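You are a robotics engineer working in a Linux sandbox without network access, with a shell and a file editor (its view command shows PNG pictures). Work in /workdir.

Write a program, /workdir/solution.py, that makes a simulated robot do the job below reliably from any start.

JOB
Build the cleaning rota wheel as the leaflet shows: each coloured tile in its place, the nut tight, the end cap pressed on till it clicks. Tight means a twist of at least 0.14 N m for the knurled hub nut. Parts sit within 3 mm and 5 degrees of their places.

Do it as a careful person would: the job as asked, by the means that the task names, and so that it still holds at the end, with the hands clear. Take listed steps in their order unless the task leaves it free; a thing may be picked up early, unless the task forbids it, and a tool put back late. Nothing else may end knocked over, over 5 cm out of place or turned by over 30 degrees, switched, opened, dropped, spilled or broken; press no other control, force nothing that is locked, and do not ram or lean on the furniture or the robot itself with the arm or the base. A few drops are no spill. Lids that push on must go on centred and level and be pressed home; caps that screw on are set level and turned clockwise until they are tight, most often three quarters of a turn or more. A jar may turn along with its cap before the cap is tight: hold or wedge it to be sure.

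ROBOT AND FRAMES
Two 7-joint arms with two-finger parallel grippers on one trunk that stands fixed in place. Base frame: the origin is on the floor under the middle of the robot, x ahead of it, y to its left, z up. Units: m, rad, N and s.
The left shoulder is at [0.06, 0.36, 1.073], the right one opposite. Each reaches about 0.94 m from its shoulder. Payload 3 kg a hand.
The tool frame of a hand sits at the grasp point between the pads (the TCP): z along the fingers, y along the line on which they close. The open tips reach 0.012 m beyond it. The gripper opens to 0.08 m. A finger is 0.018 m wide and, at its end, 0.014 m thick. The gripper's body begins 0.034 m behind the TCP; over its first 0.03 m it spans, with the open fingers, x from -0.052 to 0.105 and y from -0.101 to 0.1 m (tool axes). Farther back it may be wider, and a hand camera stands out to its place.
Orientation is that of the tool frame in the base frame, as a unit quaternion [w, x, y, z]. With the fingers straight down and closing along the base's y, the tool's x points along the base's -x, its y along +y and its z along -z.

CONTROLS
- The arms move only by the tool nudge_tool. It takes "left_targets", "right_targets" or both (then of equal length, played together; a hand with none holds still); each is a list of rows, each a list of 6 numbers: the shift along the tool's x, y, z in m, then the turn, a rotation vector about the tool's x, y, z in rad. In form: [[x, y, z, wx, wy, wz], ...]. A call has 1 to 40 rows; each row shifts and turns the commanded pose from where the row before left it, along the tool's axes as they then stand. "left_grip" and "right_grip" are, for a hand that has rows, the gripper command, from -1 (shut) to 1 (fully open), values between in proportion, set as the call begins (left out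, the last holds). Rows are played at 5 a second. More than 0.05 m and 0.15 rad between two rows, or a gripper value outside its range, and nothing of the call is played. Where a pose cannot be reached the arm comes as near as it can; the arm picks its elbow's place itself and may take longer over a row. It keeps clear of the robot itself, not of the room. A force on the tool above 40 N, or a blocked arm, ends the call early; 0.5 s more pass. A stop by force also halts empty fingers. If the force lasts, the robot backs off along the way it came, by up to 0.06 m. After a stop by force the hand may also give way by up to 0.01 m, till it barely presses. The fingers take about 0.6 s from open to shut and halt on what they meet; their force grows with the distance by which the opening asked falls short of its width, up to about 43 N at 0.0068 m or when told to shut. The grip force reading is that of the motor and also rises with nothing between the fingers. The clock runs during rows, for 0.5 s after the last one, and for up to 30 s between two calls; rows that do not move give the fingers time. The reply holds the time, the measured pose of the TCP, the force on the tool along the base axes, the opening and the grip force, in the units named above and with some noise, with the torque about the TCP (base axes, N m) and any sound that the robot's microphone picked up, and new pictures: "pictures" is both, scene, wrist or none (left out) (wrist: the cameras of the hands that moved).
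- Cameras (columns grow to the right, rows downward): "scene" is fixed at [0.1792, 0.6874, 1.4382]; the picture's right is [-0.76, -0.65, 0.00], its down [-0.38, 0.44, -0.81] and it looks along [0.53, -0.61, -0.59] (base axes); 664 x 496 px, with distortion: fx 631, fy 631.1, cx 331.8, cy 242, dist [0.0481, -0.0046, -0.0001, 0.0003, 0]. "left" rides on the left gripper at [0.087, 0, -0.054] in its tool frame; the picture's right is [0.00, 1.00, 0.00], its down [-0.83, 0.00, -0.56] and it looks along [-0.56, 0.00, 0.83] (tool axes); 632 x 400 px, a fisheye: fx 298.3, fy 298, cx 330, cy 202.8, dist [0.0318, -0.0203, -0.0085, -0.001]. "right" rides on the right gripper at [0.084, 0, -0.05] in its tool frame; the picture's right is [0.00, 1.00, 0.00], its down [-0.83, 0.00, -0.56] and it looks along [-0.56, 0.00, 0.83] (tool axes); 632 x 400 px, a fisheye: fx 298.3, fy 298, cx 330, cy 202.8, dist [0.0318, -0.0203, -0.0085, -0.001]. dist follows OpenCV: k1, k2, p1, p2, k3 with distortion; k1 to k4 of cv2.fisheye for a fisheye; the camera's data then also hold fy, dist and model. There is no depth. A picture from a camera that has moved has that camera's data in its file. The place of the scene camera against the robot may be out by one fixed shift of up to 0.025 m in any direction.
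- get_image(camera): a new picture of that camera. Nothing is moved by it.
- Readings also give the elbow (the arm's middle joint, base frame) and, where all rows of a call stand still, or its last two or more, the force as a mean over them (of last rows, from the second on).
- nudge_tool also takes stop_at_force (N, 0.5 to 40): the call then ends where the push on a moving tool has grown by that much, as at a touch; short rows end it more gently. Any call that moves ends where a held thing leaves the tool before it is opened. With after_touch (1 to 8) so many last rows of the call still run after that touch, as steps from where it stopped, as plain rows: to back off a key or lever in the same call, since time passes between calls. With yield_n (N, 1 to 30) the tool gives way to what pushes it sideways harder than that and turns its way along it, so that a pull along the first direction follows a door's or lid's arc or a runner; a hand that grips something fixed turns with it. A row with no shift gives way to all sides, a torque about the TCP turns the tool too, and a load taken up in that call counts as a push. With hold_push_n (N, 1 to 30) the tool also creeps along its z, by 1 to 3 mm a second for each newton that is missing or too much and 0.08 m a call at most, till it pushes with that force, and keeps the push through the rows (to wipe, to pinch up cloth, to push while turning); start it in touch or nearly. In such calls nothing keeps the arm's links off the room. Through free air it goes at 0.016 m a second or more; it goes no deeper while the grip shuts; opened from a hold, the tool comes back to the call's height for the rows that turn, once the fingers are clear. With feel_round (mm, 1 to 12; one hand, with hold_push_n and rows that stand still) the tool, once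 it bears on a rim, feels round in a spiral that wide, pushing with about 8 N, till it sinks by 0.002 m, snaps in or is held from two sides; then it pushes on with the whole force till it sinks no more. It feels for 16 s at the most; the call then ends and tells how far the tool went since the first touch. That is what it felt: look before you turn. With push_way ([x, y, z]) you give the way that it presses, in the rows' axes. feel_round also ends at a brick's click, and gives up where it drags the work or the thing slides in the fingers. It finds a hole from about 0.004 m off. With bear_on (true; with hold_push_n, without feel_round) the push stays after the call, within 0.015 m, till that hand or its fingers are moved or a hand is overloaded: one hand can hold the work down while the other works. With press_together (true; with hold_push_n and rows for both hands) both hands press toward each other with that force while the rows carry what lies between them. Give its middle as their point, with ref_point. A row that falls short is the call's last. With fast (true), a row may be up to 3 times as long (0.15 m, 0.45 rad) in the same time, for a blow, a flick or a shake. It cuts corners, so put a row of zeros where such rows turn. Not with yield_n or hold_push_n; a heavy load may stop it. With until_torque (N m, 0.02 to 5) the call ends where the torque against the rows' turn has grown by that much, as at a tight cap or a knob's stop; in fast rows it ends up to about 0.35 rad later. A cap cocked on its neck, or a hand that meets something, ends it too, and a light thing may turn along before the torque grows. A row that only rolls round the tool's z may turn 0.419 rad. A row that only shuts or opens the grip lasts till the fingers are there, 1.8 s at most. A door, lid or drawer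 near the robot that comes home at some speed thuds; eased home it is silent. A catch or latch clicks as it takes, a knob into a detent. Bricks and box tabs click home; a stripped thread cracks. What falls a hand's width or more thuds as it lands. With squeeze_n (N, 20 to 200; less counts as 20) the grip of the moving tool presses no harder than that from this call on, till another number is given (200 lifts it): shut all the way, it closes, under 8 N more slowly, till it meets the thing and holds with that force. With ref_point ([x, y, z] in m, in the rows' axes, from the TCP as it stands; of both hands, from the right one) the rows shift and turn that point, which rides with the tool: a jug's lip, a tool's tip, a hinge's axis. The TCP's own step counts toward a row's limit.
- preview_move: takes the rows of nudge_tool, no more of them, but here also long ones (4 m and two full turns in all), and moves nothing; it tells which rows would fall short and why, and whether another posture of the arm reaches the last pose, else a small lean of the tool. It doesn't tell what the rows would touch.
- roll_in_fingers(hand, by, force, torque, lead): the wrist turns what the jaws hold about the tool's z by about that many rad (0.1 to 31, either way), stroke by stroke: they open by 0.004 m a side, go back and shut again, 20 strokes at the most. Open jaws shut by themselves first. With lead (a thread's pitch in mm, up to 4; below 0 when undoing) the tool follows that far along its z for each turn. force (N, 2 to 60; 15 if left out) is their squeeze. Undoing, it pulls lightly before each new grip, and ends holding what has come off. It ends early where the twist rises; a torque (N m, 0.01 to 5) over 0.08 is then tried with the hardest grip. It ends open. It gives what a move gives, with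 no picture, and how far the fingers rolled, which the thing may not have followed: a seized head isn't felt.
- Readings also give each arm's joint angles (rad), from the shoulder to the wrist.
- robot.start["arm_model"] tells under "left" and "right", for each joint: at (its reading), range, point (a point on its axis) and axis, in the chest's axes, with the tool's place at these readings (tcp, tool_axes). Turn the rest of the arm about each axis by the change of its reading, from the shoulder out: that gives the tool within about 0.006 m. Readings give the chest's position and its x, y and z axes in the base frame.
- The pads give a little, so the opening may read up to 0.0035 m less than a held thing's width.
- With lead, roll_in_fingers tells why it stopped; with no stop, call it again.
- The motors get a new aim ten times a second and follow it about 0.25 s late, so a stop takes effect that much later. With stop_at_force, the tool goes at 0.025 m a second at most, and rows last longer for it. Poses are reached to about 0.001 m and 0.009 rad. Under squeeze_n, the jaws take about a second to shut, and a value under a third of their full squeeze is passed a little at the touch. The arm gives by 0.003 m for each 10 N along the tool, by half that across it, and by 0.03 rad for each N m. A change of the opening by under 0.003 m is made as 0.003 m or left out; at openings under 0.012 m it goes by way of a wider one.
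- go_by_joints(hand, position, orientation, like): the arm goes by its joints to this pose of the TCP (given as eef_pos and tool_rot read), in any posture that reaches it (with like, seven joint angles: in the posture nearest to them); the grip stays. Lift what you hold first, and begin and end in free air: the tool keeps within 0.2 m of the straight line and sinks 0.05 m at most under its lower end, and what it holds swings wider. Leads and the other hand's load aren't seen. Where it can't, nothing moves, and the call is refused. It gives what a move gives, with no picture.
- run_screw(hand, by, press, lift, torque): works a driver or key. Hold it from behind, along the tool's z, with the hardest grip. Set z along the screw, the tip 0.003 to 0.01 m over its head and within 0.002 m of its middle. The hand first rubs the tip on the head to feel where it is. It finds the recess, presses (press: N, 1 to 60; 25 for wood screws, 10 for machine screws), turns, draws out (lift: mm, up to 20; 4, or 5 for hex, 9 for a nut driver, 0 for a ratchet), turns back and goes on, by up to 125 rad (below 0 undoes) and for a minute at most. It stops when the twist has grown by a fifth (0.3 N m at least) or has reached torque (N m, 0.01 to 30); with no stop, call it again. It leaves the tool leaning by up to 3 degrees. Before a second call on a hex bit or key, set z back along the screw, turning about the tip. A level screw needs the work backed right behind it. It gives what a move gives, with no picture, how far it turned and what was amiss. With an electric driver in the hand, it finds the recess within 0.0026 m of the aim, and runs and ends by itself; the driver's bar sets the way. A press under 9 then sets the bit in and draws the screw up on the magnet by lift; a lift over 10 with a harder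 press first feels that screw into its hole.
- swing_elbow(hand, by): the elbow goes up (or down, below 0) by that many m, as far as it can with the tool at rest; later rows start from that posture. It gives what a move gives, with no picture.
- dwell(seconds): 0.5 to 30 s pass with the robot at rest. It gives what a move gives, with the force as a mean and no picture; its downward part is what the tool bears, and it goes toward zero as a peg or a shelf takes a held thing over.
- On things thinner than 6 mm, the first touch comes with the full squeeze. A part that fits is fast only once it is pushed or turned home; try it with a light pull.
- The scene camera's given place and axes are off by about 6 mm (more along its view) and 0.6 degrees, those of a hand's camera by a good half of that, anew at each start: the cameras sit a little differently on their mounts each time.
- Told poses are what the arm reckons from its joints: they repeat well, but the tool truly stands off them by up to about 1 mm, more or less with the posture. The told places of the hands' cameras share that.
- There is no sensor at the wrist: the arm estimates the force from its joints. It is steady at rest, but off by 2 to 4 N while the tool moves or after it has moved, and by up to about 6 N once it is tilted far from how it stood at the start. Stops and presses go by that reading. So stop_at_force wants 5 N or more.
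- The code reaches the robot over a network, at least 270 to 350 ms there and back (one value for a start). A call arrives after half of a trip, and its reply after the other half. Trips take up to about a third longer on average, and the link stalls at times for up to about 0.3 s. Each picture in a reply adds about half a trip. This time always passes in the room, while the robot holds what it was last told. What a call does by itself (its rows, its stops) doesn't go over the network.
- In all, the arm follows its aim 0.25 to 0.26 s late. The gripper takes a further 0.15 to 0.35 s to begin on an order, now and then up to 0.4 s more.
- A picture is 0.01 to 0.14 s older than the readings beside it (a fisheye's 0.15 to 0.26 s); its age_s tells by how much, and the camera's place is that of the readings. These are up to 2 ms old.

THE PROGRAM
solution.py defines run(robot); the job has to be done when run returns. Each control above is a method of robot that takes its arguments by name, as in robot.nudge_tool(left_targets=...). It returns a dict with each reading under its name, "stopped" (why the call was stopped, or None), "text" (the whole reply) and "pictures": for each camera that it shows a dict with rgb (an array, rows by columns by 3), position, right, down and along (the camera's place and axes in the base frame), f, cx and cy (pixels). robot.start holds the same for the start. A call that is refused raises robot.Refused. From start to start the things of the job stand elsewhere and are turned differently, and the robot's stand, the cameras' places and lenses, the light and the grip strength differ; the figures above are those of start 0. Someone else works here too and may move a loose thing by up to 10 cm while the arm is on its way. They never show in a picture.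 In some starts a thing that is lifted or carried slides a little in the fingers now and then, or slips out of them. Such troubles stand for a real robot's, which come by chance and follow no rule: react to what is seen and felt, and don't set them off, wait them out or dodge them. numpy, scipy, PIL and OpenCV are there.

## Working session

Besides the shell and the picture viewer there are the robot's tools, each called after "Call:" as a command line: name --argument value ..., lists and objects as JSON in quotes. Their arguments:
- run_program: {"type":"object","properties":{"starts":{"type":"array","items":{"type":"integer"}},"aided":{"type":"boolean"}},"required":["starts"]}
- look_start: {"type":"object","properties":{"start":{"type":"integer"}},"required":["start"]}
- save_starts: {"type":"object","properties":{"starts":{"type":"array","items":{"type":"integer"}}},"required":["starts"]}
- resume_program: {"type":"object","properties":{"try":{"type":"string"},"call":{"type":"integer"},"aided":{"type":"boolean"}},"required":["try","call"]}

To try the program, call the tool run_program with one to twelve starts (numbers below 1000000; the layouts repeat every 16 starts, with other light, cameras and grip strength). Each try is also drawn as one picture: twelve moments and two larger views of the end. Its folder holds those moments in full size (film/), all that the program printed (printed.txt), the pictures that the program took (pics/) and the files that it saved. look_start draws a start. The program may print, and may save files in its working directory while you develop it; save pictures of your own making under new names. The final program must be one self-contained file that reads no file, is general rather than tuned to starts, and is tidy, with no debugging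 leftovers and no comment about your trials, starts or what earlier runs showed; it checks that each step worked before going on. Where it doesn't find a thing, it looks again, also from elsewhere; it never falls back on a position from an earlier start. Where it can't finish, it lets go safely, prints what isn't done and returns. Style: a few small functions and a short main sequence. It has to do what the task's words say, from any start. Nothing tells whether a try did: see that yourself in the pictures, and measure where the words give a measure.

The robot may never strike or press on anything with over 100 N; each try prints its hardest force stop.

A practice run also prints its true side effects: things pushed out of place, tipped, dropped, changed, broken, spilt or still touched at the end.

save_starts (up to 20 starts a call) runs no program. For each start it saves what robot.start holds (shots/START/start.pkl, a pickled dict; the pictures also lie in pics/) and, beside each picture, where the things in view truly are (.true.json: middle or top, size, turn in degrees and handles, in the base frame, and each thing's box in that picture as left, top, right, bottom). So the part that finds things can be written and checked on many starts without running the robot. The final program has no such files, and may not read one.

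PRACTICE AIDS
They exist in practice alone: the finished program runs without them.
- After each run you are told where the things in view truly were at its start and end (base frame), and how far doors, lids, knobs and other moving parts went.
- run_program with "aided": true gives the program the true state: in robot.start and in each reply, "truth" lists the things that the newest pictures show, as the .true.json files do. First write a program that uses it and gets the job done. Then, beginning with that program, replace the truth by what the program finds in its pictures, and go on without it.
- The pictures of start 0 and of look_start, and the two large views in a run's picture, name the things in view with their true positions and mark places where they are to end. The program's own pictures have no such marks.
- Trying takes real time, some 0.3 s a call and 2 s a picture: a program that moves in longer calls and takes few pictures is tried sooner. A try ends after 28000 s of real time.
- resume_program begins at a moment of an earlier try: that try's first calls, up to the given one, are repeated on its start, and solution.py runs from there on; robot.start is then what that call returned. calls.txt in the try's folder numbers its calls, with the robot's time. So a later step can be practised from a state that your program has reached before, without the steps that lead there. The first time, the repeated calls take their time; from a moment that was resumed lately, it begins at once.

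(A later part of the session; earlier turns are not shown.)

```bash
cd /workdir; cat dev/p2_vision.py dev/hook.py dev/build.sh dev/embed.py dev/fv.py
```

```text
# ---------------------------------------------------------------- seeing

class View:
    """A picture from a hand's camera."""

    def __init__(self, picture, arm):
        self.picture, self.arm, self.tool = picture, arm, arm.pose
        self.rgb = picture["rgb"].astype(np.float32)
        axes = Rotation.from_matrix(np.array([picture[axis] for axis in ("right", "down", "along")]).T)
        self.told = frame(picture["position"], axes.as_rotvec())
        self.hand = placed(arm.pose, hand_solids(arm.opening)[:-2])

    @property
    def camera(self):
        return self.told @ self.arm.mount_error

    def pixels(self, points):
        lens, seen = self.picture, moved(np.linalg.inv(self.camera), points)
        across = np.hypot(seen[..., 0], seen[..., 1]) + 1e-12
        angle = np.arctan2(across, seen[..., 2]).clip(0, 1.3)
        scale = angle * np.polyval([*lens["dist"][::-1], 1], angle ** 2) / across
        return seen[..., :2] * scale[..., None] * (lens["f"], lens["fy"]) + (lens["cx"], lens["cy"])

    def colours(self, pixels):
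        pixels = np.atleast_2d(pixels).astype(np.float32)
        return cv2.remap(self.rgb, pixels[..., 0], pixels[..., 1], cv2.INTER_CUBIC)

    def shows(self, points, solids=()):
        """Which points lie in the picture, and not behind the hand or one of the solids."""
        pixels, eye = self.pixels(points), self.camera[:3, 3]
        shown = np.all((pixels > 4) & (pixels < np.subtract(self.rgb.shape[1::-1], 5)), axis=1)
        shown &= np.linalg.norm(pixels - (self.picture["cx"], self.picture["cy"]), axis=1) < 1.04 * self.picture["f"]
        shown[shown] = ~hidden(eye, points[shown], [*self.hand, *solids], 0.0015)
        return shown


def table_grid(z, step):
    x, y = np.mgrid[TABLE_X[0]:TABLE_X[1]:step, TABLE_Y[0]:TABLE_Y[1]:step]
    return np.dstack([x, y, np.full_like(x, z)])


def table_grey(view):
    points = table_grid(TABLE, 0.01)[:38].reshape(-1, 3)
    colours = view.colours(view.pixels(points[view.shows(points)])[None])[0]
    return np.median(colours[np.argsort(np.ptp(colours, axis=1) / (colours.max(1) + 1))[:len(colours) // 2]], axis=0)


def likeness(view, grid, colour):
    """How well the picture has a colour, from 0 to 1, at the points of a level grid."""
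    balanced = (view.colours(view.pixels(grid)).clip(1) / table_grey(view)).astype(np.float32)
    hue, saturation, value = cv2.split(cv2.cvtColor(cv2.blur(balanced, (2, 2), anchor=(0, 0)), cv2.COLOR_RGB2HSV))
    if colour == "white":
        return ((value - 1.2) / 0.5).clip(0, 1) * ((0.3 - saturation) / 0.1).clip(0, 1)
    if colour == "black":
        size = int(0.05 / (grid[1, 0, 0] - grid[0, 0, 0]))
        around = cv2.morphologyEx(value, cv2.MORPH_CLOSE, np.ones((size, size)))
        return ((0.7 - value / around) / 0.2).clip(0, 1) * ((0.7 - value) / 0.2).clip(0, 1)
    middle, spread, least = colour
    off = np.abs((hue - middle + 180) % 360 - 180) / spread
    return ((1.3 - off) / 0.5).clip(0, 1) * ((saturation - least) / 0.1 + 0.5).clip(0, 1) * (value > 0.35)


def stencil(part, turn, step):
    """Masks of a part's face and of a band round it, as they lie in a grid."""
    reach = int((part.radius + 0.012) / step)
    cells = np.mgrid[-reach:reach + 1, -reach:reach + 1].reshape(2, -1).T * step
    local = moved(frame(turn=(0, 0, -turn)), at_height(cells, 0))
    outside = distance([prism(part.outline, -1, 1)], local)
    face, band = outside < -0.001, (outside > 0.003) & (outside < 0.011)
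    plain = distance(part.mottled, local) > 0 if part.mottled else True
    return [(mask / mask.sum()).reshape(2 * reach + 1, -1).astype(np.float32) for mask in (face & plain, band & plain)]


def guesses(view, part, solids, rest=TABLE):
    """The likeliest poses of a part that lies flat at the height `rest`, from its colour and outline."""
    step = 0.003 if part.mottled else 0.002
    grid = table_grid(rest + part.face * (1 if part.colour == "white" else 0.6), step)
    shown = view.shows(grid.reshape(-1, 3), solids).reshape(grid.shape[:2]).astype(np.float32)
    alike = (likeness(view, grid, part.colour) * shown).astype(np.float32)
    scores = []
    for turn in part.turns:
        face, band = stencil(part, turn * DEG, step)
        inside, outside, seen = (cv2.filter2D(image, -1, mask, borderType=cv2.BORDER_CONSTANT)
                                 for image, mask in ((alike, face), (alike, band), (shown, face)))
        scores.append(inside / seen.clip(0.85) - outside)
    best, turn = np.max(scores, axis=0), np.take(part.turns, np.argmax(scores, axis=0))
    for _ in range(3):
        cell = np.unravel_index(best.argmax(), best.shape)
        if best[cell] < 0.3:
            return
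        yield frame((*grid[cell][:2], rest), (0, 0, turn[cell] * DEG))
        best[np.linalg.norm(grid - grid[cell], axis=2) < 0.02] = 0


def face_colours(view, edges, pose):
    """The colour of a face just inside each of its edges: one hue, but lit or shaded as the picture shows."""
    samples = view.colours(view.pixels(moved(pose, edges[:, :3] - 0.003 * edges[:, 3:]))[None])[0]
    usual = np.median(samples, axis=0)
    nearest = np.linalg.norm(edges[:, None, :3] - edges[:, :3], axis=2).argsort(1)[:, :7]
    return np.outer(np.median((samples.sum(1) / (usual.sum() + 1))[nearest], axis=1).clip(0.2, 1.6), usual)


def find_edges(view, edges, pose, inside, reach):
    """Seeks the picture's edges up to `reach` pixels across the expected ones, leaving the colour `inside`."""
    points, out = edges[:, :3], edges[:, 3:]
    pixels = view.pixels(moved(pose, points))
    along = view.pixels(moved(pose, points + 1e-4 * np.cross((0, 0, 1), out))) - pixels
    along /= np.linalg.norm(along, axis=1, keepdims=True)
    across = along[:, ::-1] * (1, -1)
    across *= np.sign(np.sum(across * (view.pixels(moved(pose, points + 1e-4 * out)) - pixels), axis=1))[:, None]
    offsets = np.arange(-round(reach) - 2.5, round(reach) + 2.6, 0.5)
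    line = pixels[:, None] + offsets[:, None] * across[:, None]
    colours = np.mean([view.colours(line + side * along[:, None]) for side in (-1.5, -0.5, 0.5, 1.5)], axis=0)
    slope = colours[:, 5:-3] - colours[:, 3:-5]
    if inside is None:
        strength, weight = -slope @ (0.6, 0.4, 0), 1
    else:
        unlike = np.linalg.norm(colours - inside[:, None], axis=2) / (np.linalg.norm(inside, axis=1)[:, None] + 20)
        strength = np.linalg.norm(slope, axis=2)
        weight = np.exp(-(unlike[:, :-8] / 0.35) ** 2) * (unlike[:, 8:] > unlike[:, :-8])
    peak = (strength >= np.roll(strength, 1, axis=1)) & (strength > np.roll(strength, -1, axis=1))
    score = (strength * weight * peak * np.exp(-0.5 * (offsets[4:-4] / reach) ** 2))[:, 1:-1]
    row, best = np.arange(len(edges)), score.argmax(1) + 1
    before, top, after = (strength[row, best + shift] for shift in (-1, 0, 1))
    offset = offsets[4 + best] + 0.25 * (before - after) / np.minimum(before - 2 * top + after, -1e-6)
    return pixels + offset[:, None] * across, across, score.max(1) > 4


def fit(view, part, start, spread, solids=(), about=None, search=0.006):
    """Refines a part's pose on its edges. `spread` tells how far it may be off, along and about the axes of
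    the frame `about` (its own if none). Returns the pose and the share of its edges that bear it out."""
    about = start if about is None else about
    local, spread, state = between(about, start), np.r_[spread, 0.2], np.zeros(7)

    def pose_at(values):
        return about @ frame(values[:3], values[3:6]) @ local

    first = np.clip(search * view.picture["f"] / np.linalg.norm(view.camera[:3, 3] - start[:3, 3]), 3, 16)
    for reach in first, first * 0.7, max(first * 0.4, 2.5), 2, 2:
        pose = pose_at(state)
        edges = part.edges[view.shows(moved(pose, part.edges[:, :3]), solids)]
        if part.name == "base" and reach > 5:
            edges = edges[edges[:, 2] < RIB]
        if len(edges) < 12:
            return start, 0.0
        inside = None if part.name == "base" else face_colours(view, edges, pose)
        pixels, across, found = find_edges(view, edges, pose, inside, reach)

        def misses(values):
            return np.sum((view.pixels(moved(pose_at(values), edges[:, :3])) - pixels) * across, axis=1) + values[6]

        slopes = np.array([misses(state + nudge) - misses(state) for nudge in np.diag(spread) * 1e-3]).T * 1e3
        for scale in np.array([0.6, 0.3, 0.2, 0.15]) * reach:
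            miss = misses(state)
            weight = found / (scale ** 2 + miss ** 2) * 0.5
            normal = slopes.T @ (slopes * weight[:, None]) + np.eye(7)
            state = state - spread * np.linalg.solve(normal, slopes.T @ (miss * weight) + state / spread)
    share = np.sum(found & (np.abs(misses(state)) < 0.7)) / max(len(edges), min(0.4 * len(part.edges), 80))
    return pose_at(state), share


ON_TABLE = (0.006, 0.006, 0.0004, 0.002, 0.002, 0.1)
ANYHOW = (0.006, 0.006, 0.006, 0.05, 0.05, 0.1)
ON_POST = (0.0005, 0.0005, 0.006, 0.01, 0.01, 0.1)
IN_HAND = (0.003, 0.001, 0.002, 0.01, 0.03, 0.02)


def search(view, part, solids, spread=ON_TABLE, rest=TABLE):
    """The best fit of a part anywhere in a picture."""
    best = None, 0.0
    for guess in guesses(view, part, solids, rest):
        best = max(best, fit(view, part, guess, spread, solids), key=lambda result: result[1])
        if best[1] > 0.9:
            break
    return best


def by_print(view, part, pose):
    """A round part's pose, turned by the least angle that matches its print, if it has any."""
    if part.marks is None:
        return pose
    count, bearing, radii, sign = part.marks
    rings = moved(pose, np.array([at_height(circle(radius, 360), part.face) for radius in radii]))
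    shade = view.colours(view.pixels(rings)) @ (0.7, 0.3, 0) + 1
    ground = np.median([np.roll(shade, shift, axis=1) for shift in range(-40, 41, 4)], axis=0)
    ink = (sign * (shade / ground - 1) - 0.1).clip(0, 0.5) * view.shows(rings.reshape(-1, 3)).reshape(shade.shape)
    turn = np.angle(ink.sum(0) @ np.exp(1j * count * (np.arange(360) * DEG - bearing))) / count
    return pose @ frame(turn=(0, 0, turn))




# ================= development hooks
import pickle, time, os, sys, traceback
np.set_printoptions(precision=2, suppress=True, linewidth=200)
_NAME = {"room": "room number wheel", "week": "week disc", "brass": "brass collar", "knurled": "hub nut", "end": "end cap", "rota": "base", "spacer": "spacer bush"}
_log = open("log.txt", "w", buffering=1)
_N = dict(calls=0, fit=0, bench=None, quiet=0)
_print = print
def log(*a): _print(f"[{_N['calls']}]", *a, file=_log)
def print(*a, **k): log("PRINT", *a); _print(*a, **k)
def _fmt(T):
    t = twist(T); return f"{t[:3]*1e3} r{t[3:]/DEG}"
class _Spy:
    def __init__(s, r): s._r = r; s.start = r.start; s.Refused = r.Refused
    def __getattr__(s, n):
        f = getattr(s._r, n)
        def g(**k):
            try: r = f(**k)
            except s.Refused as e:
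                log("REFUSED", n, e); raise
            _N['calls'] += 1
            side = k.get('hand') or ('left' if 'left_targets' in k else 'right')
            if 'truth' in r: _N['truth'] = r['truth']
            extra = [l for l in r['text'].split('\n') if not l.startswith(('left_', 'right_', 'chest', 't:', 'left joints', 'right joints', 'stops so far', 'hardest'))]
            opts = {a: (round(b, 3) if isinstance(b, float) else b) for a, b in k.items() if not a.endswith('targets') and a not in ('like', 'orientation', 'position', 'hand', 'pictures')}
            if side + '_eef_pos' in r and not ('pictures' in k and not extra):
                log('  .', n[:5], side[0], len(k.get(side + '_targets', [])), opts or '', f"t={r['t']}", r[side + '_eef_pos'], 'F', r[side + '_force'], 'op', r[side + '_opening'], ('q', r[side+'_joint angles']) if n.startswith('go') else '', ' | '.join(extra))
            return r
        return g
_fit = fit
def fit(view, part, start, spread, solids=(), about=None, search=0.006):
    pose, share = _fit(view, part, start, spread, solids, about, search)
    _N['fit'] += 1
    log(f"  fit#{_N['fit']} {part.name} share={share:.2f} at {pose[:3,3]*1e3} h={heading(pose)/DEG:.1f} tilt={tilt(pose)/DEG:.1f} change {_fmt(between(start, pose))}" + (f" held {between(view.tool,pose)[:3,3]*1e3}" if about is not None else ""))
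    os.makedirs("fits", exist_ok=True)
    if not hasattr(view, 'saved'):
        view.saved = f"v{_N['calls']:04d}"
        pickle.dump(dict(picture=view.picture, tool=view.tool, opening=view.arm.opening, err=view.arm.mount_error, truth=_N.get('truth')), open(f"fits/{view.saved}.pkl", "wb"))
    pickle.dump(dict(view=view.saved, name=part.name, start=start, spread=spread, solids=list(solids), about=about, search=search, pose=pose, share=share), open(f"fits/f{_N['fit']:04d}.pkl", "wb"))
    return pose, share
def _wrap(name, after=None):
    f = globals()[name]
    def g(*a, **k):
        t = time.process_time(); log(">", name, *[x.name for x in a if isinstance(x, Part)], *[x.side for x in a if isinstance(x, Arm)])
        r = f(*a, **k)
        if after: log("<", name, after(r, *a), f"cpu {time.process_time()-t:.1f}")
        return r
    globals()[name] = g
def _state(bench):
    return dict(err=[a.mount_error for a in bench.arms], parked=[a.parked for a in bench.arms], base=bench.base.pose, stand=bench.stand, leaflet=bench.leaflet.pose, kit={k: (p.pose, p.done) for k, p in bench.kit.items()}, nut=bench.kit['nut'].seat)
def _restore(bench, s):
    for a, e, p in zip(bench.arms, s['err'], s['parked']): a.mount_error, a.parked = e, p
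    bench.base.pose, bench.leaflet.pose, bench.stand = s['base'], s['leaflet'], s['stand']
    for k, (p, d) in s['kit'].items(): bench.kit[k].pose, bench.kit[k].done = p, d
def _ck(r, bench, *a):
    pickle.dump(_state(bench), open(f"state{_N['calls']}.pkl", "wb")); return f"checkpoint {_N['calls']}"
_wrap('calibrate', lambda r, b, arm: _fmt(arm.mount_error) + ' base ' + _fmt(b.base.pose))
_wrap('survey', lambda r, b, *a: str({k: None if p.pose is None else (p.pose[:2, 3] * 1e3).round().tolist() for k, p in b.kit.items()}) + ' leaflet ' + ('None' if b.leaflet.pose is None else _fmt(b.leaflet.pose)) + _ck(r, b))
_wrap('best_plan', lambda p, *a: None if p is None else f"{p.arm.side} take {p.take[:3]} aim {p.take[3]/DEG:.0f}->{p.put[3]/DEG:.0f} lean {p.take[4]/DEG:.0f} back {p.grasp[3]:.3f} open {p.opening:.3f} lift {p.lift} seating {p.seating} goal {p.goal[:2,3]} cost {p.cost:.1f} q {p.joints}")
_wrap('mount', _ck)
for _n in 'tighten', 'press_cap', 'plan_aside', 'make_way', 'put_back', 'insert': _wrap(_n, lambda r, *a: str(r if isinstance(r, bool) else type(r)))
_wrap('slide_base', _ck)
_in_place = in_place
def in_place(b, part):
    r = _in_place(b, part); off = between(b.place(part), part.pose)
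    if np.linalg.norm(off[:2, 3]) < 0.03: log('in_place', part.name, r, _fmt(off))
    return r
_run = run
def run(robot):
    try: _run(_Spy(robot))
    except Exception:
        log(traceback.format_exc()); _print(traceback.format_exc()[-600:])
    log('END cpu', time.process_time())
#!/bin/bash
cd /workdir
cat dev/p1_model.py dev/p2_vision.py dev/p3_arm.py dev/p4_job.py > dev/main.py
if [ "$1" = final ]; then cp dev/main.py solution.py; else cat dev/main.py dev/hook.py $@ > solution.py; fi
python3 -m py_compile solution.py
"""python3 dev/embed.py run statecall -> prints a line defining _S"""
import sys,glob,pickle,base64
p=glob.glob(f'/workdir/runs/{int(sys.argv[1]):03d}_*')[0]+f'/state{sys.argv[2]}.pkl'
print("import base64\n_S=pickle.loads(base64.b64decode(%r))"%base64.b64encode(open(p,'rb').read()).decode())
"""python3 dev/fv.py run fitno [fitno...] : refit with current code and draw"""
import sys,pickle,json,time,types,glob
exec(open('/workdir/dev/main.py').read())
np.set_printoptions(precision=2,suppress=True,linewidth=200)
PARTS={p.name:p for p in [make_base(),*make_kit().values()]}
def rundir(r): return glob.glob(f'/workdir/runs/{int(r):03d}_*')[0]
def loadview(r,name):
    v=pickle.load(open(f'{rundir(r)}/fits/{name}.pkl','rb'))
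    view=View(v['picture'],types.SimpleNamespace(pose=v['tool'],opening=v['opening'],mount_error=v['err'])); view.truth=v['truth']
    return view
def load(r,n):
    f=pickle.load(open(f'{rundir(r)}/fits/f{int(n):04d}.pkl','rb'))
    return f,loadview(r,f['view'])
def draw(view,part,poses,solids=(),S=2):
    im=cv2.resize(view.rgb.clip(0,255).astype(np.uint8),None,fx=S,fy=S,interpolation=cv2.INTER_CUBIC)
    for pose,c in zip(poses,[(0,255,255),(255,0,255),(0,255,0)]):
        P=moved(pose,part.edges[:,:3]); ok=view.shows(P,solids)
        for p in view.pixels(P[ok]): cv2.circle(im,(int(round((p[0]+.5)*S-.5)),int(round((p[1]+.5)*S-.5))),1,c,-1)
    return im
if __name__=='__main__':
    ims=[]
    for n in sys.argv[2:]:
        f,view=load(sys.argv[1],n); part=PARTS[f['name']]
        pose,share=fit(view,part,f['start'],f['spread'],f['solids'],f['about'],f['search'])
        print(n,f['name'],'was %.2f now %.2f'%(f['share'],share),pose[:3,3]*1e3,'tilt %.1f'%(tilt(pose)/DEG))
        ims.append(draw(view,part,[f['start'],pose],f['solids'],2 if len(sys.argv)<5 else 1))
    if len(ims)>2:
        ims+= [ims[0]*0]*(len(ims)%2); ims=[np.hstack(ims[i:i+2]) for i in range(0,len(ims),2)]
    cv2.imwrite('/tmp/v.png',np.vstack(ims)[...,::-1])
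```

```bash
cd /workdir; grep -n "met something" -B14 runs/014_start5/log.txt | cut -c1-330 | head -80; wc -l runs/014_*/log.txt
```

```text
171-[109] < best_plan left take [ 0.57 -0.11  0.76] aim 270->240 lean 15 back 0.000 open 0.060 lift 0.04 seating False goal [0.75 0.42] cost 3.0 q [ 1.06  0.59 -0.4   1.75  0.62  0.76  1.87] cpu 1.3
172-[110]   . nudge l 5  t=241.5 [0.6798, 0.0558, 0.93] F [0.4, 0.3, 1.5] op 0.0531  
173-[111]   . go_by l 0  t=244.0 [0.5731, -0.1054, 0.9303] F [-0.6, 2.1, 1.2] op 0.0531 ('q', [1.047, 0.553, -0.387, 1.745, 0.576, 0.782, 1.894]) 
174-[112]   . nudge l 5  t=245.8 [0.5711, -0.1064, 0.8111] F [-0.1, 0.3, 0.9] op 0.0531  
175-[113]   . nudge l 1 {'left_grip': 0.505} t=247.1 [0.5709, -0.1057, 0.8112] F [-0.2, 0.4, 0.5] op 0.0601  
176-[114]   fit#53 purple tile share=0.80 at [ 571.76 -105.4   739.62] h=179.2 tilt=0.1 change [ 0.4  -0.03 -0.29] r[ 0.06  0.02 -0.3 ]
177-[115]   . nudge l 2  t=249.5 [0.5721, -0.1054, 0.7833] F [-1.1, 0.6, 1.6] op 0.0601  
178-[116]   . nudge l 5 {'stop_at_force': 9} t=251.3 [0.5715, -0.1054, 0.7605] F [-2.5, 0.4, 1.2] op 0.0601  
179-[117]   . nudge l 1 {'left_grip': -1.0} t=253.6 [0.5713, -0.1058, 0.7605] F [-2.7, 0.0, 1.2] op 0.0431  
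180-[118]   . nudge l 28  t=255.3 [0.5845, -0.0687, 0.8014] F [-1.0, 1.7, 2.2] op 0.0  stopped in row 4 (left hand): the held thing left the tool; the commanded pose is now the measured one
181-[118] > put_back
182-[119]   . nudge l 1 {'left_grip': 0.33} t=256.9 [0.5844, -0.0688, 0.8013] F [-1.1, 1.4, 2.2] op 0.0529  
183-[120]   . nudge l 2  t=258.2 [0.5846, -0.0683, 0.8464] F [-1.0, 2.7, 0.9] op 0.0529  
184-[120] < put_back <class 'NoneType'> cpu 0.0
185:[120] PRINT the purple tile met something on its way; looking again
--
286-[169] < best_plan left take [0.68 0.29 0.76] aim -266->-386 lean 30 back 0.016 open 0.060 lift 0.04 seating True goal [0.8  0.12] cost 0.9 q [ 0.03  0.52  0.23  1.78 -0.68  1.14 -0.88] cpu 0.1
287-[170]   . nudge l 5  t=417.9 [0.704, 0.1031, 0.9294] F [0.4, 0.9, 1.3] op 0.0531  
288-[171]   . go_by l 0  t=419.8 [0.6801, 0.2944, 0.9301] F [0.7, -1.0, 0.6] op 0.0531 ('q', [0.042, 0.489, 0.22, 1.775, -0.661, 1.161, -0.904]) 
289-[172]   . nudge l 5  t=421.7 [0.6796, 0.2935, 0.8121] F [-1.4, 0.4, 0.0] op 0.0531  
290-[173]   . nudge l 1 {'left_grip': 0.505} t=422.9 [0.6796, 0.2936, 0.8121] F [-1.0, 1.1, -0.3] op 0.0601  
291-[174]   fit#95 green tile share=0.86 at [679.38 308.59 739.93] h=-176.4 tilt=0.0 change [-0.34  1.57 -0.  ] r[ 0.04 -0.01 -0.18]
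292-[175]   . nudge l 2  t=425.3 [0.6807, 0.2925, 0.7842] F [-0.2, 0.2, 1.6] op 0.0601  
293-[176]   . nudge l 5 {'stop_at_force': 9} t=427.1 [0.6803, 0.2935, 0.7627] F [0.3, 1.2, 0.7] op 0.0601  
294-[177]   . nudge l 1 {'left_grip': -1.0} t=429.1 [0.6802, 0.2934, 0.7627] F [0.2, 1.6, 1.8] op 0.0431  
295-[178]   . nudge l 30  t=432.0 [0.6821, 0.2384, 0.8025] F [-0.2, 1.9, 0.0] op 0.0059  stopped in row 12 (left hand): the held thing left the tool; the commanded pose is now the measured one
296-[178] > put_back
297-[179]   . nudge l 1 {'left_grip': 0.33} t=433.5 [0.6823, 0.2381, 0.8026] F [-0.2, 1.1, -0.3] op 0.0535  
298-[180]   . nudge l 2  t=434.8 [0.682, 0.2383, 0.847] F [-1.2, 2.2, 0.1] op 0.0535  
299-[180] < put_back <class 'NoneType'> cpu 0.0
300:[180] PRINT the green tile met something on its way; looking again
   995 runs/014_start1/log.txt
  1005 runs/014_start2/log.txt
   605 runs/014_start5/log.txt
  2605 total
```

```bash
cd /workdir; grep -n "met something" -B12 runs/014_start1/log.txt runs/014_start2/log.txt -h | cut -c1-330 | head -80; grep -h "not where it was" -B8 runs/014_start1/log.txt runs/014_start5/log.txt | cut -c1-300
```

```text
149-[90]   . go_by l 0  t=221.2 [0.7356, 0.4594, 0.9302] F [0.8, -0.1, -0.3] op 0.0531 ('q', [-0.412, 0.45, 0.262, 2.012, -0.127, 0.264, -3.213]) 
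150-[91]   . nudge l 5  t=223.1 [0.7352, 0.4593, 0.813] F [0.7, -1.3, 1.9] op 0.0531  
151-[92]   . nudge l 1 {'left_grip': 0.505} t=224.5 [0.7347, 0.46, 0.8121] F [0.3, -1.1, 1.6] op 0.0602  
152-[93]   fit#55 yellow tile share=0.99 at [750.13 459.57 740.62] h=-89.3 tilt=0.0 change [ 0.31 -1.23  0.31] r[-0.04  0.01  0.03]
153-[94]   . nudge l 2  t=227.0 [0.7347, 0.4597, 0.7854] F [1.1, -1.6, 1.2] op 0.0602  
154-[95]   . nudge l 5 {'stop_at_force': 9} t=228.9 [0.7339, 0.4594, 0.7626] F [1.0, 0.7, 2.3] op 0.0602  
155-[96]   . nudge l 1 {'left_grip': -1.0} t=230.9 [0.734, 0.4594, 0.7622] F [1.2, 0.6, 2.9] op 0.0432  
156-[97]   . nudge l 27  t=232.9 [0.6921, 0.3702, 0.8028] F [1.6, -1.4, 1.5] op 0.0  stopped in row 7 (left hand): the held thing left the tool; the commanded pose is now the measured one
157-[97] > put_back
158-[98]   . nudge l 1 {'left_grip': 0.33} t=234.6 [0.6922, 0.3705, 0.8026] F [1.4, -1.2, 1.8] op 0.0528  
159-[99]   . nudge l 2  t=235.9 [0.6917, 0.3697, 0.8472] F [0.9, -0.1, 0.3] op 0.0528  
160-[99] < put_back <class 'NoneType'> cpu 0.0
161:[99] PRINT the yellow tile met something on its way; looking again
--
120-[78]   . go_by l 0  t=177.8 [0.7369, 0.4607, 0.9306] F [0.5, 0.7, -0.7] op 0.0532 ('q', [-0.405, 0.454, 0.255, 2.007, -0.106, 0.265, -3.238]) 
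121-[79]   . nudge l 5  t=179.6 [0.7377, 0.4616, 0.8123] F [0.6, 1.1, -1.4] op 0.0532  
122-[80]   . nudge l 1 {'left_grip': 0.505} t=181.0 [0.7373, 0.4616, 0.8118] F [0.1, 1.8, -1.0] op 0.06  
123-[81]   fit#41 yellow tile share=1.00 at [752.05 460.88 740.65] h=-89.6 tilt=0.0 change [ 0.36 -0.74  0.39] r[-0.06 -0.    0.  ]
124-[82]   . nudge l 2  t=183.4 [0.7356, 0.4612, 0.7852] F [0.2, 0.2, -0.4] op 0.06  
125-[83]   . nudge l 5 {'stop_at_force': 9} t=185.2 [0.736, 0.4605, 0.7621] F [1.4, 0.4, -0.5] op 0.06  
126-[84]   . nudge l 1 {'left_grip': -1.0} t=187.1 [0.7361, 0.4604, 0.7623] F [1.0, -0.4, -1.0] op 0.0432  
127-[85]   . nudge l 28  t=189.1 [0.7022, 0.3892, 0.8034] F [0.1, 1.1, -0.4] op 0.0  stopped in row 6 (left hand): the held thing left the tool; the commanded pose is now the measured one
128-[85] > put_back
129-[86]   . nudge l 1 {'left_grip': 0.33} t=190.7 [0.7023, 0.3894, 0.8036] F [0.1, 0.7, -0.7] op 0.0532  
130-[87]   . nudge l 2  t=191.9 [0.7018, 0.3887, 0.8477] F [0.5, 0.7, -1.2] op 0.0532  
131-[87] < put_back <class 'NoneType'> cpu 0.0
132:[87] PRINT the yellow tile met something on its way; looking again
[63] > best_plan yellow tile
[63] < best_plan left take [0.59 0.29 0.76] aim 88->180 lean 15 back 0.000 open 0.060 lift 0.04 seating False goal [0.75 0.46] cost 2.9 q [ 0.21  0.21 -0.02  2.24 -0.37  0.77 -1.14] cpu 1.8
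[64]   . nudge r 5  t=143.4 [0.7184, -0.0225, 0.9298] F [1.6, 0.7, 0.7] op 0.0531  
[65]   . go_by r 0  t=148.1 [0.4002, -0.3605, 1.0402] F [2.7, 0.8, 1.0] op 0.0531 ('q', [0.021, -0.627, -0.021, 2.747, -0.016, 1.023, 0.012]) 
[66]   . go_by l 0  t=150.1 [0.588, 0.2869, 0.9297] F [-0.6, -1.1, 0.7] op 0.08 ('q', [0.201, 0.18, -0.005, 2.229, -0.36, 0.81, -1.152]) 
[67]   . nudge l 5  t=152.0 [0.5879, 0.2896, 0.812] F [-0.7, 0.2, 1.2] op 0.08  
[68]   . nudge l 1 {'left_grip': 0.505} t=153.4 [0.5879, 0.2897, 0.8121] F [-0.5, 0.4, 1.1] op 0.0602  
[69]   fit#36 yellow tile share=0.03 at [589.4  289.37 740.01] h=178.5 tilt=0.0 change [-1.45 -0.79 -0.  ] r[ 0.   -0.    0.56]
[69] PRINT the yellow tile is not where it was; looking again
--
[126] < survey {'blue': [810.0, -24.0], 'yellow': [727.0, -29.0], 'red': [681.0, 39.0], 'purple': [557.0, -129.0], 'green': [679.0, 310.0], 'orange': [761.0, -186.0], 'spacer': [849.0, -174.0], 'wheel': [900.0, 372.0], 'disc': [831.0, -293.0], 'collar': [905.0, 220.0], 'nut': [738.0, -290.0], 'cap':
[126] > mount purple tile
[126] > best_plan purple tile
[126] < best_plan right take [ 0.57 -0.12  0.76] aim -152->34 lean 30 back 0.016 open 0.060 lift 0.04 seating True goal [0.72 0.11] cost 0.9 q [ 0.86  0.6  -0.5   1.67  0.21  1.47 -0.21] cpu 0.2
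[127]   . go_by r 0  t=291.3 [0.571, -0.1214, 0.9301] F [3.4, 1.3, -1.4] op 0.0531 ('q', [0.829, 0.565, -0.457, 1.66, 0.176, 1.492, -0.19]) 
[128]   . nudge r 5  t=293.2 [0.5701, -0.1222, 0.8124] F [1.1, 4.4, 1.1] op 0.0531  
[129]   . nudge r 1 {'right_grip': 0.505} t=294.6 [0.5699, -0.1222, 0.8124] F [1.3, 3.9, 0.8] op 0.0601  
[130]   fit#65 purple tile share=0.24 at [ 557.82 -129.64  740.03] h=-62.9 tilt=0.0 change [1.06 0.84 0.02] r[ 0.   -0.   -1.35]
[130] PRINT the purple tile is not where it was; looking again
```

```bash
cd /workdir; grep -n "mount spacer" runs/014_start2/log.txt | head; awk '/> mount spacer/{f=1} f{print}' runs/014_start2/log.txt | cut -c1-260 | head -90
```

```text
320:[206] > mount spacer bush
471:[247] > mount spacer bush
597:[267] > mount spacer bush
745:[287] > mount spacer bush
870:[307] > mount spacer bush
1002:[327] > mount spacer bush
[206] > mount spacer bush
[206] > best_plan spacer bush
[206] < best_plan right take [ 0.88 -0.11  0.76] aim 15->32 lean 35 back 0.004 open 0.055 lift 0.04 seating True goal [0.7  0.04] cost 1.3 q [ 0.24  0.95  0.07  1.26 -0.17  0.33 -3.  ] cpu 0.4
[207]   . nudge r 5  t=450.4 [0.7756, 0.019, 0.9298] F [-0.5, 0.3, 0.0] op 0.0532  
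[208]   . go_by r 0  t=457.7 [0.8768, -0.1127, 0.9303] F [-1.3, 1.4, 1.5] op 0.0532 ('q', [0.201, 0.918, 0.124, 1.26, -0.253, 0.365, -2.953]) 
[209]   . nudge r 5  t=459.6 [0.8764, -0.113, 0.8066] F [-1.0, 2.4, 0.6] op 0.0532  
[210]   . nudge r 1 {'right_grip': 0.365} t=460.6 [0.8762, -0.1131, 0.8064] F [-0.9, 2.4, 0.6] op 0.0532  
[211]   fit#87 spacer bush share=1.00 at [ 880.02 -113.15  740.32] h=-0.0 tilt=0.0 change [-0.51 -1.27  0.37] r[-0.    0.   -0.01]
[212]   . nudge r 2  t=463.0 [0.8764, -0.1141, 0.7796] F [-0.1, 1.6, 0.3] op 0.0532  
[213]   . nudge r 5 {'stop_at_force': 9} t=464.8 [0.876, -0.1138, 0.7569] F [-1.3, 2.5, 1.6] op 0.0532  
[214]   . nudge r 1 {'right_grip': -1.0} t=466.8 [0.8761, -0.1141, 0.7572] F [-1.6, 1.7, 1.5] op 0.037  
[215]   . nudge r 23  t=472.2 [0.6934, 0.0422, 0.87] F [-1.4, -0.6, 0.3] op 0.037  
[215] > insert
[216]   fit#88 spacer bush share=0.98 at [697.58  44.09 853.76] h=17.0 tilt=0.7 change [ 0.8  -0.51  0.76] r[-0.04 -0.65  0.11] held [-5.46  0.7  15.86]
[216]   fit#89 base share=0.85 at [696.29  43.4  740.55] h=-5.9 tilt=0.3 change [-0.13 -0.3   0.09] r[-0.05 -0.16 -0.17]
[217]   . nudge r 1 {'stop_at_force': 10} t=474.6 [0.6922, 0.0424, 0.8611] F [-3.4, 1.3, 0.2] op 0.037  
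[218]   . nudge r 1 {'stop_at_force': 10} t=475.5 [0.6931, 0.0414, 0.8599] F [-1.7, 1.0, 0.5] op 0.037  
[219]   . nudge r 1 {'stop_at_force': 10} t=476.5 [0.6922, 0.041, 0.8616] F [-3.0, 1.6, 0.5] op 0.037  
[220]   . nudge r 1 {'stop_at_force': 10} t=477.5 [0.6918, 0.0414, 0.8601] F [-2.1, 3.2, -1.2] op 0.037  
[221]   . nudge r 5 {'stop_at_force': 6} t=479.3 [0.6917, 0.0415, 0.8522] F [-0.3, 2.1, -0.8] op 0.037  
[221] < insert <class 'numpy.ndarray'> cpu 0.1
[222]   . nudge r 21 {'stop_at_force': 8} t=481.8 [0.6925, 0.0419, 0.8302] F [-1.8, 1.8, 1.3] op 0.037  stopped in row 8 (right hand): the force on the tool changed by as much as was asked; the commanded pose now lies on the row's line, as far along as the too
[223]   . nudge r 1 {'right_grip': 0.19} t=483.0 [0.6925, 0.0419, 0.8301] F [-2.1, 2.0, 0.9] op 0.048  
[224]   . nudge r 2  t=484.2 [0.6923, 0.0418, 0.8745] F [-1.5, 0.8, -1.2] op 0.048  
[225]   fit#90 base share=0.85 at [696.23  43.49 740.52] h=-5.9 tilt=0.3 change [-0.07  0.09 -0.03] r[-0.01 -0.03  0.01]
[225]   fit#91 spacer bush share=0.32 at [692.86  40.98 756.67] h=-5.9 tilt=0.7 change [-3.11 -2.91  2.14] r[ 0.61 -0.62  0.01]
[225] PRINT the spacer bush is not where it was put; looking again
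[225] > survey
[226]   . nudge r 3  t=486.9 [0.6915, 0.0419, 0.9298] F [-1.2, 0.7, -0.3] op 0.048  
[227]   . go_by r 0  t=491.8 [0.4004, -0.3604, 1.0399] F [-0.2, 0.3, -0.8] op 0.048 ('q', [0.017, -0.623, -0.017, 2.744, -0.012, 1.025, 0.01]) 
[228]   . go_by l 0  t=495.1 [0.7038, 0.0392, 1.0086] F [0.2, -0.3, -2.0] op 0.0532 ('q', [0.435, 0.396, 0.033, 1.861, -0.719, 0.426, -2.084]) 
[229]   fit#92 base share=0.68 at [695.49  45.13 739.62] h=-5.7 tilt=0.2 change [-0.9   1.56 -0.9 ] r[ 0.05 -0.06  0.16]
[229]   fit#93 spacer bush share=0.38 at [918.56 325.48 739.99] h=0.0 tilt=0.0 change [ 0.56 -0.52 -0.01] r[0. 0. 0.]
[229]   fit#94 spacer bush share=0.29 at [873.32 310.71 740.03] h=-0.0 tilt=0.0 change [-0.68  0.71  0.03] r[ 0. -0. -0.]
[229]   fit#95 spacer bush share=0.37 at [838.1  344.85 740.01] h=-0.0 tilt=0.0 change [0.1  0.85 0.01] r[ 0.01 -0.   -0.  ]
[229]   fit#96 room number wheel share=0.98 at [891.63 370.39 739.81] h=0.4 tilt=0.0 change [ 1.63  0.39 -0.19] r[ 0.01 -0.02  0.37]
[229]   fit#97 week disc share=0.85 at [ 849.29 -277.95  739.9 ] h=0.0 tilt=0.0 change [ 3.29  0.05 -0.1 ] r[0.02 0.   0.01]
[229]   fit#98 week disc share=0.25 at [ 852.45 -292.58  740.  ] h=-0.0 tilt=0.0 change [-3.55  3.42 -0.  ] r[-0.  0. -0.]
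[229]   fit#99 brass collar share=1.00 at [832.54 231.64 739.96] h=0.0 tilt=0.0 change [ 0.54  3.64 -0.04] r[-0.01  0.    0.  ]
[229]   fit#100 hub nut share=0.90 at [ 856.98 -182.88  739.92] h=0.0 tilt=0.0 change [ 0.98  1.12 -0.08] r[0.01 0.01 0.01]
[230]   . go_by l 0  t=505.7 [0.4203, 0.5204, 1.0402] F [1.4, -0.2, -0.5] op 0.0532 ('q', [-0.384, -0.435, -0.035, 2.602, -0.014, 0.972, -0.407]) 
[231]   . go_by r 0  t=510.1 [0.7033, -0.1998, 1.0083] F [-2.8, 1.2, 0.3] op 0.048 ('q', [0.426, 0.246, -0.216, 2.14, -0.466, 0.187, -2.473]) 
[232]   fit#101 spacer bush share=0.40 at [853.43 376.11 740.  ] h=-0.0 tilt=0.0 change [ 1.43 -1.89  0.  ] r[ 0. -0. -0.]
[232]   fit#102 spacer bush share=0.44 at [929.15 359.15 740.01] h=-0.0 tilt=0.0 change [ 1.15 -0.85  0.01] r[ 0. -0. -0.]
[232]   fit#103 spacer bush share=0.23 at [657.33  28.36 739.99] h=0.0 tilt=0.0 change [-0.67 -1.64 -0.01] r[ 0. -0.  0.]
[232]   fit#104 end cap share=0.75 at [ 555.75 -198.1   739.99] h=0.0 tilt=0.0 change [ 3.75  1.9  -0.01] r[0. 0. 0.]
[232]   fit#105 spacer bush share=0.37 at [ 983.28 -207.8   759.88] h=0.0 tilt=2.4 change [-2.72  2.2  -0.12] r[-2.36 -0.5   0.  ]
[232]   fit#106 spacer bush share=0.29 at [ 972.86 -100.16  756.45] h=-0.0 tilt=1.7 change [ 0.86 -0.16 -3.55] r[ 1.7  -0.41  0.  ]
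[232]   fit#107 spacer bush share=0.29 at [967.79 -61.64 757.13] h=0.0 tilt=1.1 change [ 1.79  2.36 -2.87] r[ 1.14 -0.01  0.01]
[232]   fit#108 spacer bush share=0.37 at [ 984.96 -209.94  756.83] h=-0.0 tilt=1.9 change [0.96 2.06 2.83] r[-1.81  0.46 -0.02]
[232]   fit#109 spacer bush share=0.28 at [970.24 -63.43 753.12] h=0.0 tilt=0.3 change [ 2.24  0.57 -0.88] r[ 0.26 -0.17  0.  ]
[232]   fit#110 spacer bush share=0.31 at [ 974.52 -100.98  754.02] h=-0.0 tilt=1.5 change [ 2.52 -0.98  0.02] r[ 1.42 -0.59 -0.  ]
[232]   fit#111 spacer bush share=1.00 at [692.96  45.85 804.15] h=-0.0 tilt=2.6 change [ 4.96 -0.15 29.15] r[ 0.1   2.55 -0.01]
[232]   fit#112 spacer bush share=1.00 at [693.83  45.66 808.08] h=-0.0 tilt=2.0 change [ 3.83  1.66 18.08] r[-0.25  2.03 -0.01]
[232]   fit#113 spacer bush share=0.25 at [ 983.79 -224.67  760.23] h=-0.0 tilt=0.6 change [-0.21 -0.67  0.23] r[ 0.09 -0.57 -0.01]
[232]   fit#114 spacer bush share=0.28 at [ 972.68 -111.78  758.78] h=0.0 tilt=1.8 change [ 2.68  0.22 -1.22] r[-0.79 -1.67  0.  ]
[232]   fit#115 spacer bush share=0.36 at [967.06 -71.99 759.27] h=0.0 tilt=0.9 change [-0.94  2.01 -0.73] r[-0.51 -0.76 -0.  ]
[232]   fit#116 spacer bush share=0.28 at [ 986.59 -225.05  755.13] h=0.0 tilt=0.2 change [ 0.59 -1.05  1.13] r[ 0.15  0.19 -0.  ]
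[232]   fit#117 spacer bush share=0.31 at [ 975.34 -109.7   751.88] h=-0.0 tilt=0.6 change [ 3.34  0.3  -2.12] r[ 0.11  0.59 -0.01]
[232]   fit#118 spacer bush share=0.39 at [968.79 -70.29 755.46] h=0.0 tilt=0.5 change [0.79 1.71 1.46] r[ 0.43 -0.18  0.  ]
[232]   fit#119 spacer bush share=0.23 at [ 973.95 -222.92  775.43] h=-0.0 tilt=1.0 change [-0.05 -0.92  0.43] r[ 0.16 -1.01 -0.  ]
[232]   fit#120 spacer bush share=0.26 at [960.8  141.91 775.3 ] h=0.0 tilt=0.9 change [ 4.8  -2.09  0.3 ] r[0.76 0.45 0.  ]
[232]   fit#121 spacer bush share=0.27 at [972.21  40.94 776.13] h=-0.1 tilt=2.0 change [ 4.21 -5.06  1.13] r[ 1.62  1.22 -0.08]
[232]   fit#122 spacer bush share=0.17 at [ 962.67 -220.5   789.97] h=0.0 tilt=0.6 change [-1.33 -0.5  -0.03] r[0.14 0.55 0.  ]
[232]   fit#123 spacer bush share=0.29 at [970.68  76.76 790.98] h=0.0 tilt=0.4 change [0.68 2.76 0.98] r[-0.28  0.22  0.  ]
[232]   fit#124 spacer bush share=0.24 at [968.27  42.67 790.99] h=0.0 tilt=0.2 change [0.27 0.67 0.99] r[-0.01 -0.2   0.  ]
[233]   . go_by r 0  t=525.0 [0.4, -0.3596, 1.04] F [0.1, 0.6, 0.0] op 0.048 ('q', [0.014, -0.627, -0.01, 2.747, -0.01, 1.021, 0.012]) 
[234]   . go_by l 0  t=529.1 [0.7036, 0.2795, 1.0083] F [-0.5, 0.6, -0.1] op 0.0532 ('q', [0.169, 0.208, -0.077, 2.211, -0.337, 0.124, -2.724]) 
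[235]   fit#125 spacer bush share=0.34 at [1005.04  175.06  740.  ] h=0.0 tilt=0.0 change [ 1.04  1.06 -0.  ] r[0. 0. 0.]
[235]   fit#126 spacer bush share=0.30 at [929.47 378.26 740.  ] h=0.0 tilt=0.0 change [-0.53  0.26 -0.  ] r[-0.  0.  0.]
[235]   fit#127 spacer bush share=0.35 at [897.95 410.1  739.99] h=0.0 tilt=0.0 change [-0.05  0.1  -0.01] r[-0.  0.  0.]
[235]   fit#128 spacer bush share=0.33 at [ 984.77 -202.41  760.68] h=-0.0 tilt=1.5 change [-1.23 -0.41  0.68] r[-0.75 -1.33 -0.02]
[235]   fit#129 spacer bush share=0.24 at [952.91  58.29 760.97] h=-0.0 tilt=1.4 change [0.91 0.29 0.97] r[-1.15  0.77 -0.02]
[235]   fit#130 spacer bush share=0.35 at [989.06 173.64 763.08] h=0.0 tilt=1.9 change [-0.94 -0.36  3.08] r[-0.55 -1.87 -0.01]
[235]   fit#131 spacer bush share=0.23 at [956.76  53.74 754.75] h=-0.0 tilt=1.0 change [ 0.76 -0.26  0.75] r[-0.85  0.59  0.  ]
[235]   fit#132 spacer bush share=0.35 at [ 980.91 -204.33  753.79] h=-0.0 tilt=1.1 change [-3.09 -2.33 -0.21] r[ 1.05 -0.14 -0.02]
[235]   fit#133 spacer bush share=0.33 at [969.75 -61.56 754.  ] h=0.0 tilt=0.7 change [1.75 0.44 0.  ] r[-0.61  0.33  0.  ]
[235]   fit#134 spacer bush share=0.31 at [981.98 177.88 776.16] h=0.0 tilt=0.9 change [-2.02 -0.12  1.16] r[ 0.31 -0.8   0.01]
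[235]   fit#135 spacer bush share=0.37 at [ 978.27 -188.3   774.62] h=0.0 tilt=1.4 change [-1.73 -2.3  -0.38] r[-0.7  -1.24  0.02]
[235]   fit#136 spacer bush share=0.25 at [979.34 -82.24 771.88] h=-0.0 tilt=0.8 change [-0.66  1.76 -3.12] r[ 0.76  0.07 -0.01]
[235]   fit#137 spacer bush share=0.28 at [985.83 -76.77 788.85] h=-0.1 tilt=1.8 change [-0.17  3.23 -1.15] r[-1.01  1.45 -0.05]
[235]   fit#138 spacer bush share=0.92 at [692.14  31.55 799.4 ] h=-0.0 tilt=2.7 change [4.14 9.55 9.4 ] r[-2.57  0.65 -0.01]
[236]   . go_by l 0  t=539.0 [0.4202, 0.5196, 1.0397] F [1.2, 0.0, 0.4] op 0.0532 ('q', [-0.379, -0.436, -0.037, 2.604, -0.019, 0.97, -0.4]) 
[237]   . go_by r 0  t=543.4 [0.5731, -0.3002, 1.0081] F [-2.1, 2.1, 0.7] op 0.048 ('q', [0.023, -0.127, 0.0, 2.635, -0.611, 0.021, -2.515]) 
[238]   fit#139 spacer bush share=0.28 at [951.28  42.25 739.99] h=0.0 tilt=0.0 change [-0.72 -1.75 -0.01] r[-0.  0.  0.]
[238]   fit#140 spacer bush share=0.33 at [943.12 145.51 740.01] h=0.0 tilt=0.0 change [1.12 3.51 0.01] r[-0.01 -0.    0.  ]
[238]   fit#141 spacer bush share=0.23 at [948.59  95.27 740.03] h=-0.0 tilt=0.0 change [2.59 3.27 0.03] r[ 0. -0. -0.]
[238]   fit#142 spacer bush share=0.26 at [933.14  30.45 759.7 ] h=-0.0 tilt=0.5 change [-2.86  0.45 -0.3 ] r[ 0.46 -0.15 -0.01]
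[238]   fit#143 spacer bush share=0.37 at [731.14 104.1  758.9 ] h=-0.0 tilt=1.9 change [ 1.14 -1.9  -1.1 ] r[ 1.27 -1.44 -0.  ]
[238]   fit#144 spacer bush share=0.42 at [930.59 118.23 762.34] h=0.0 tilt=0.5 change [ 0.59 -1.77  2.34] r[-0.43 -0.19  0.01]
```

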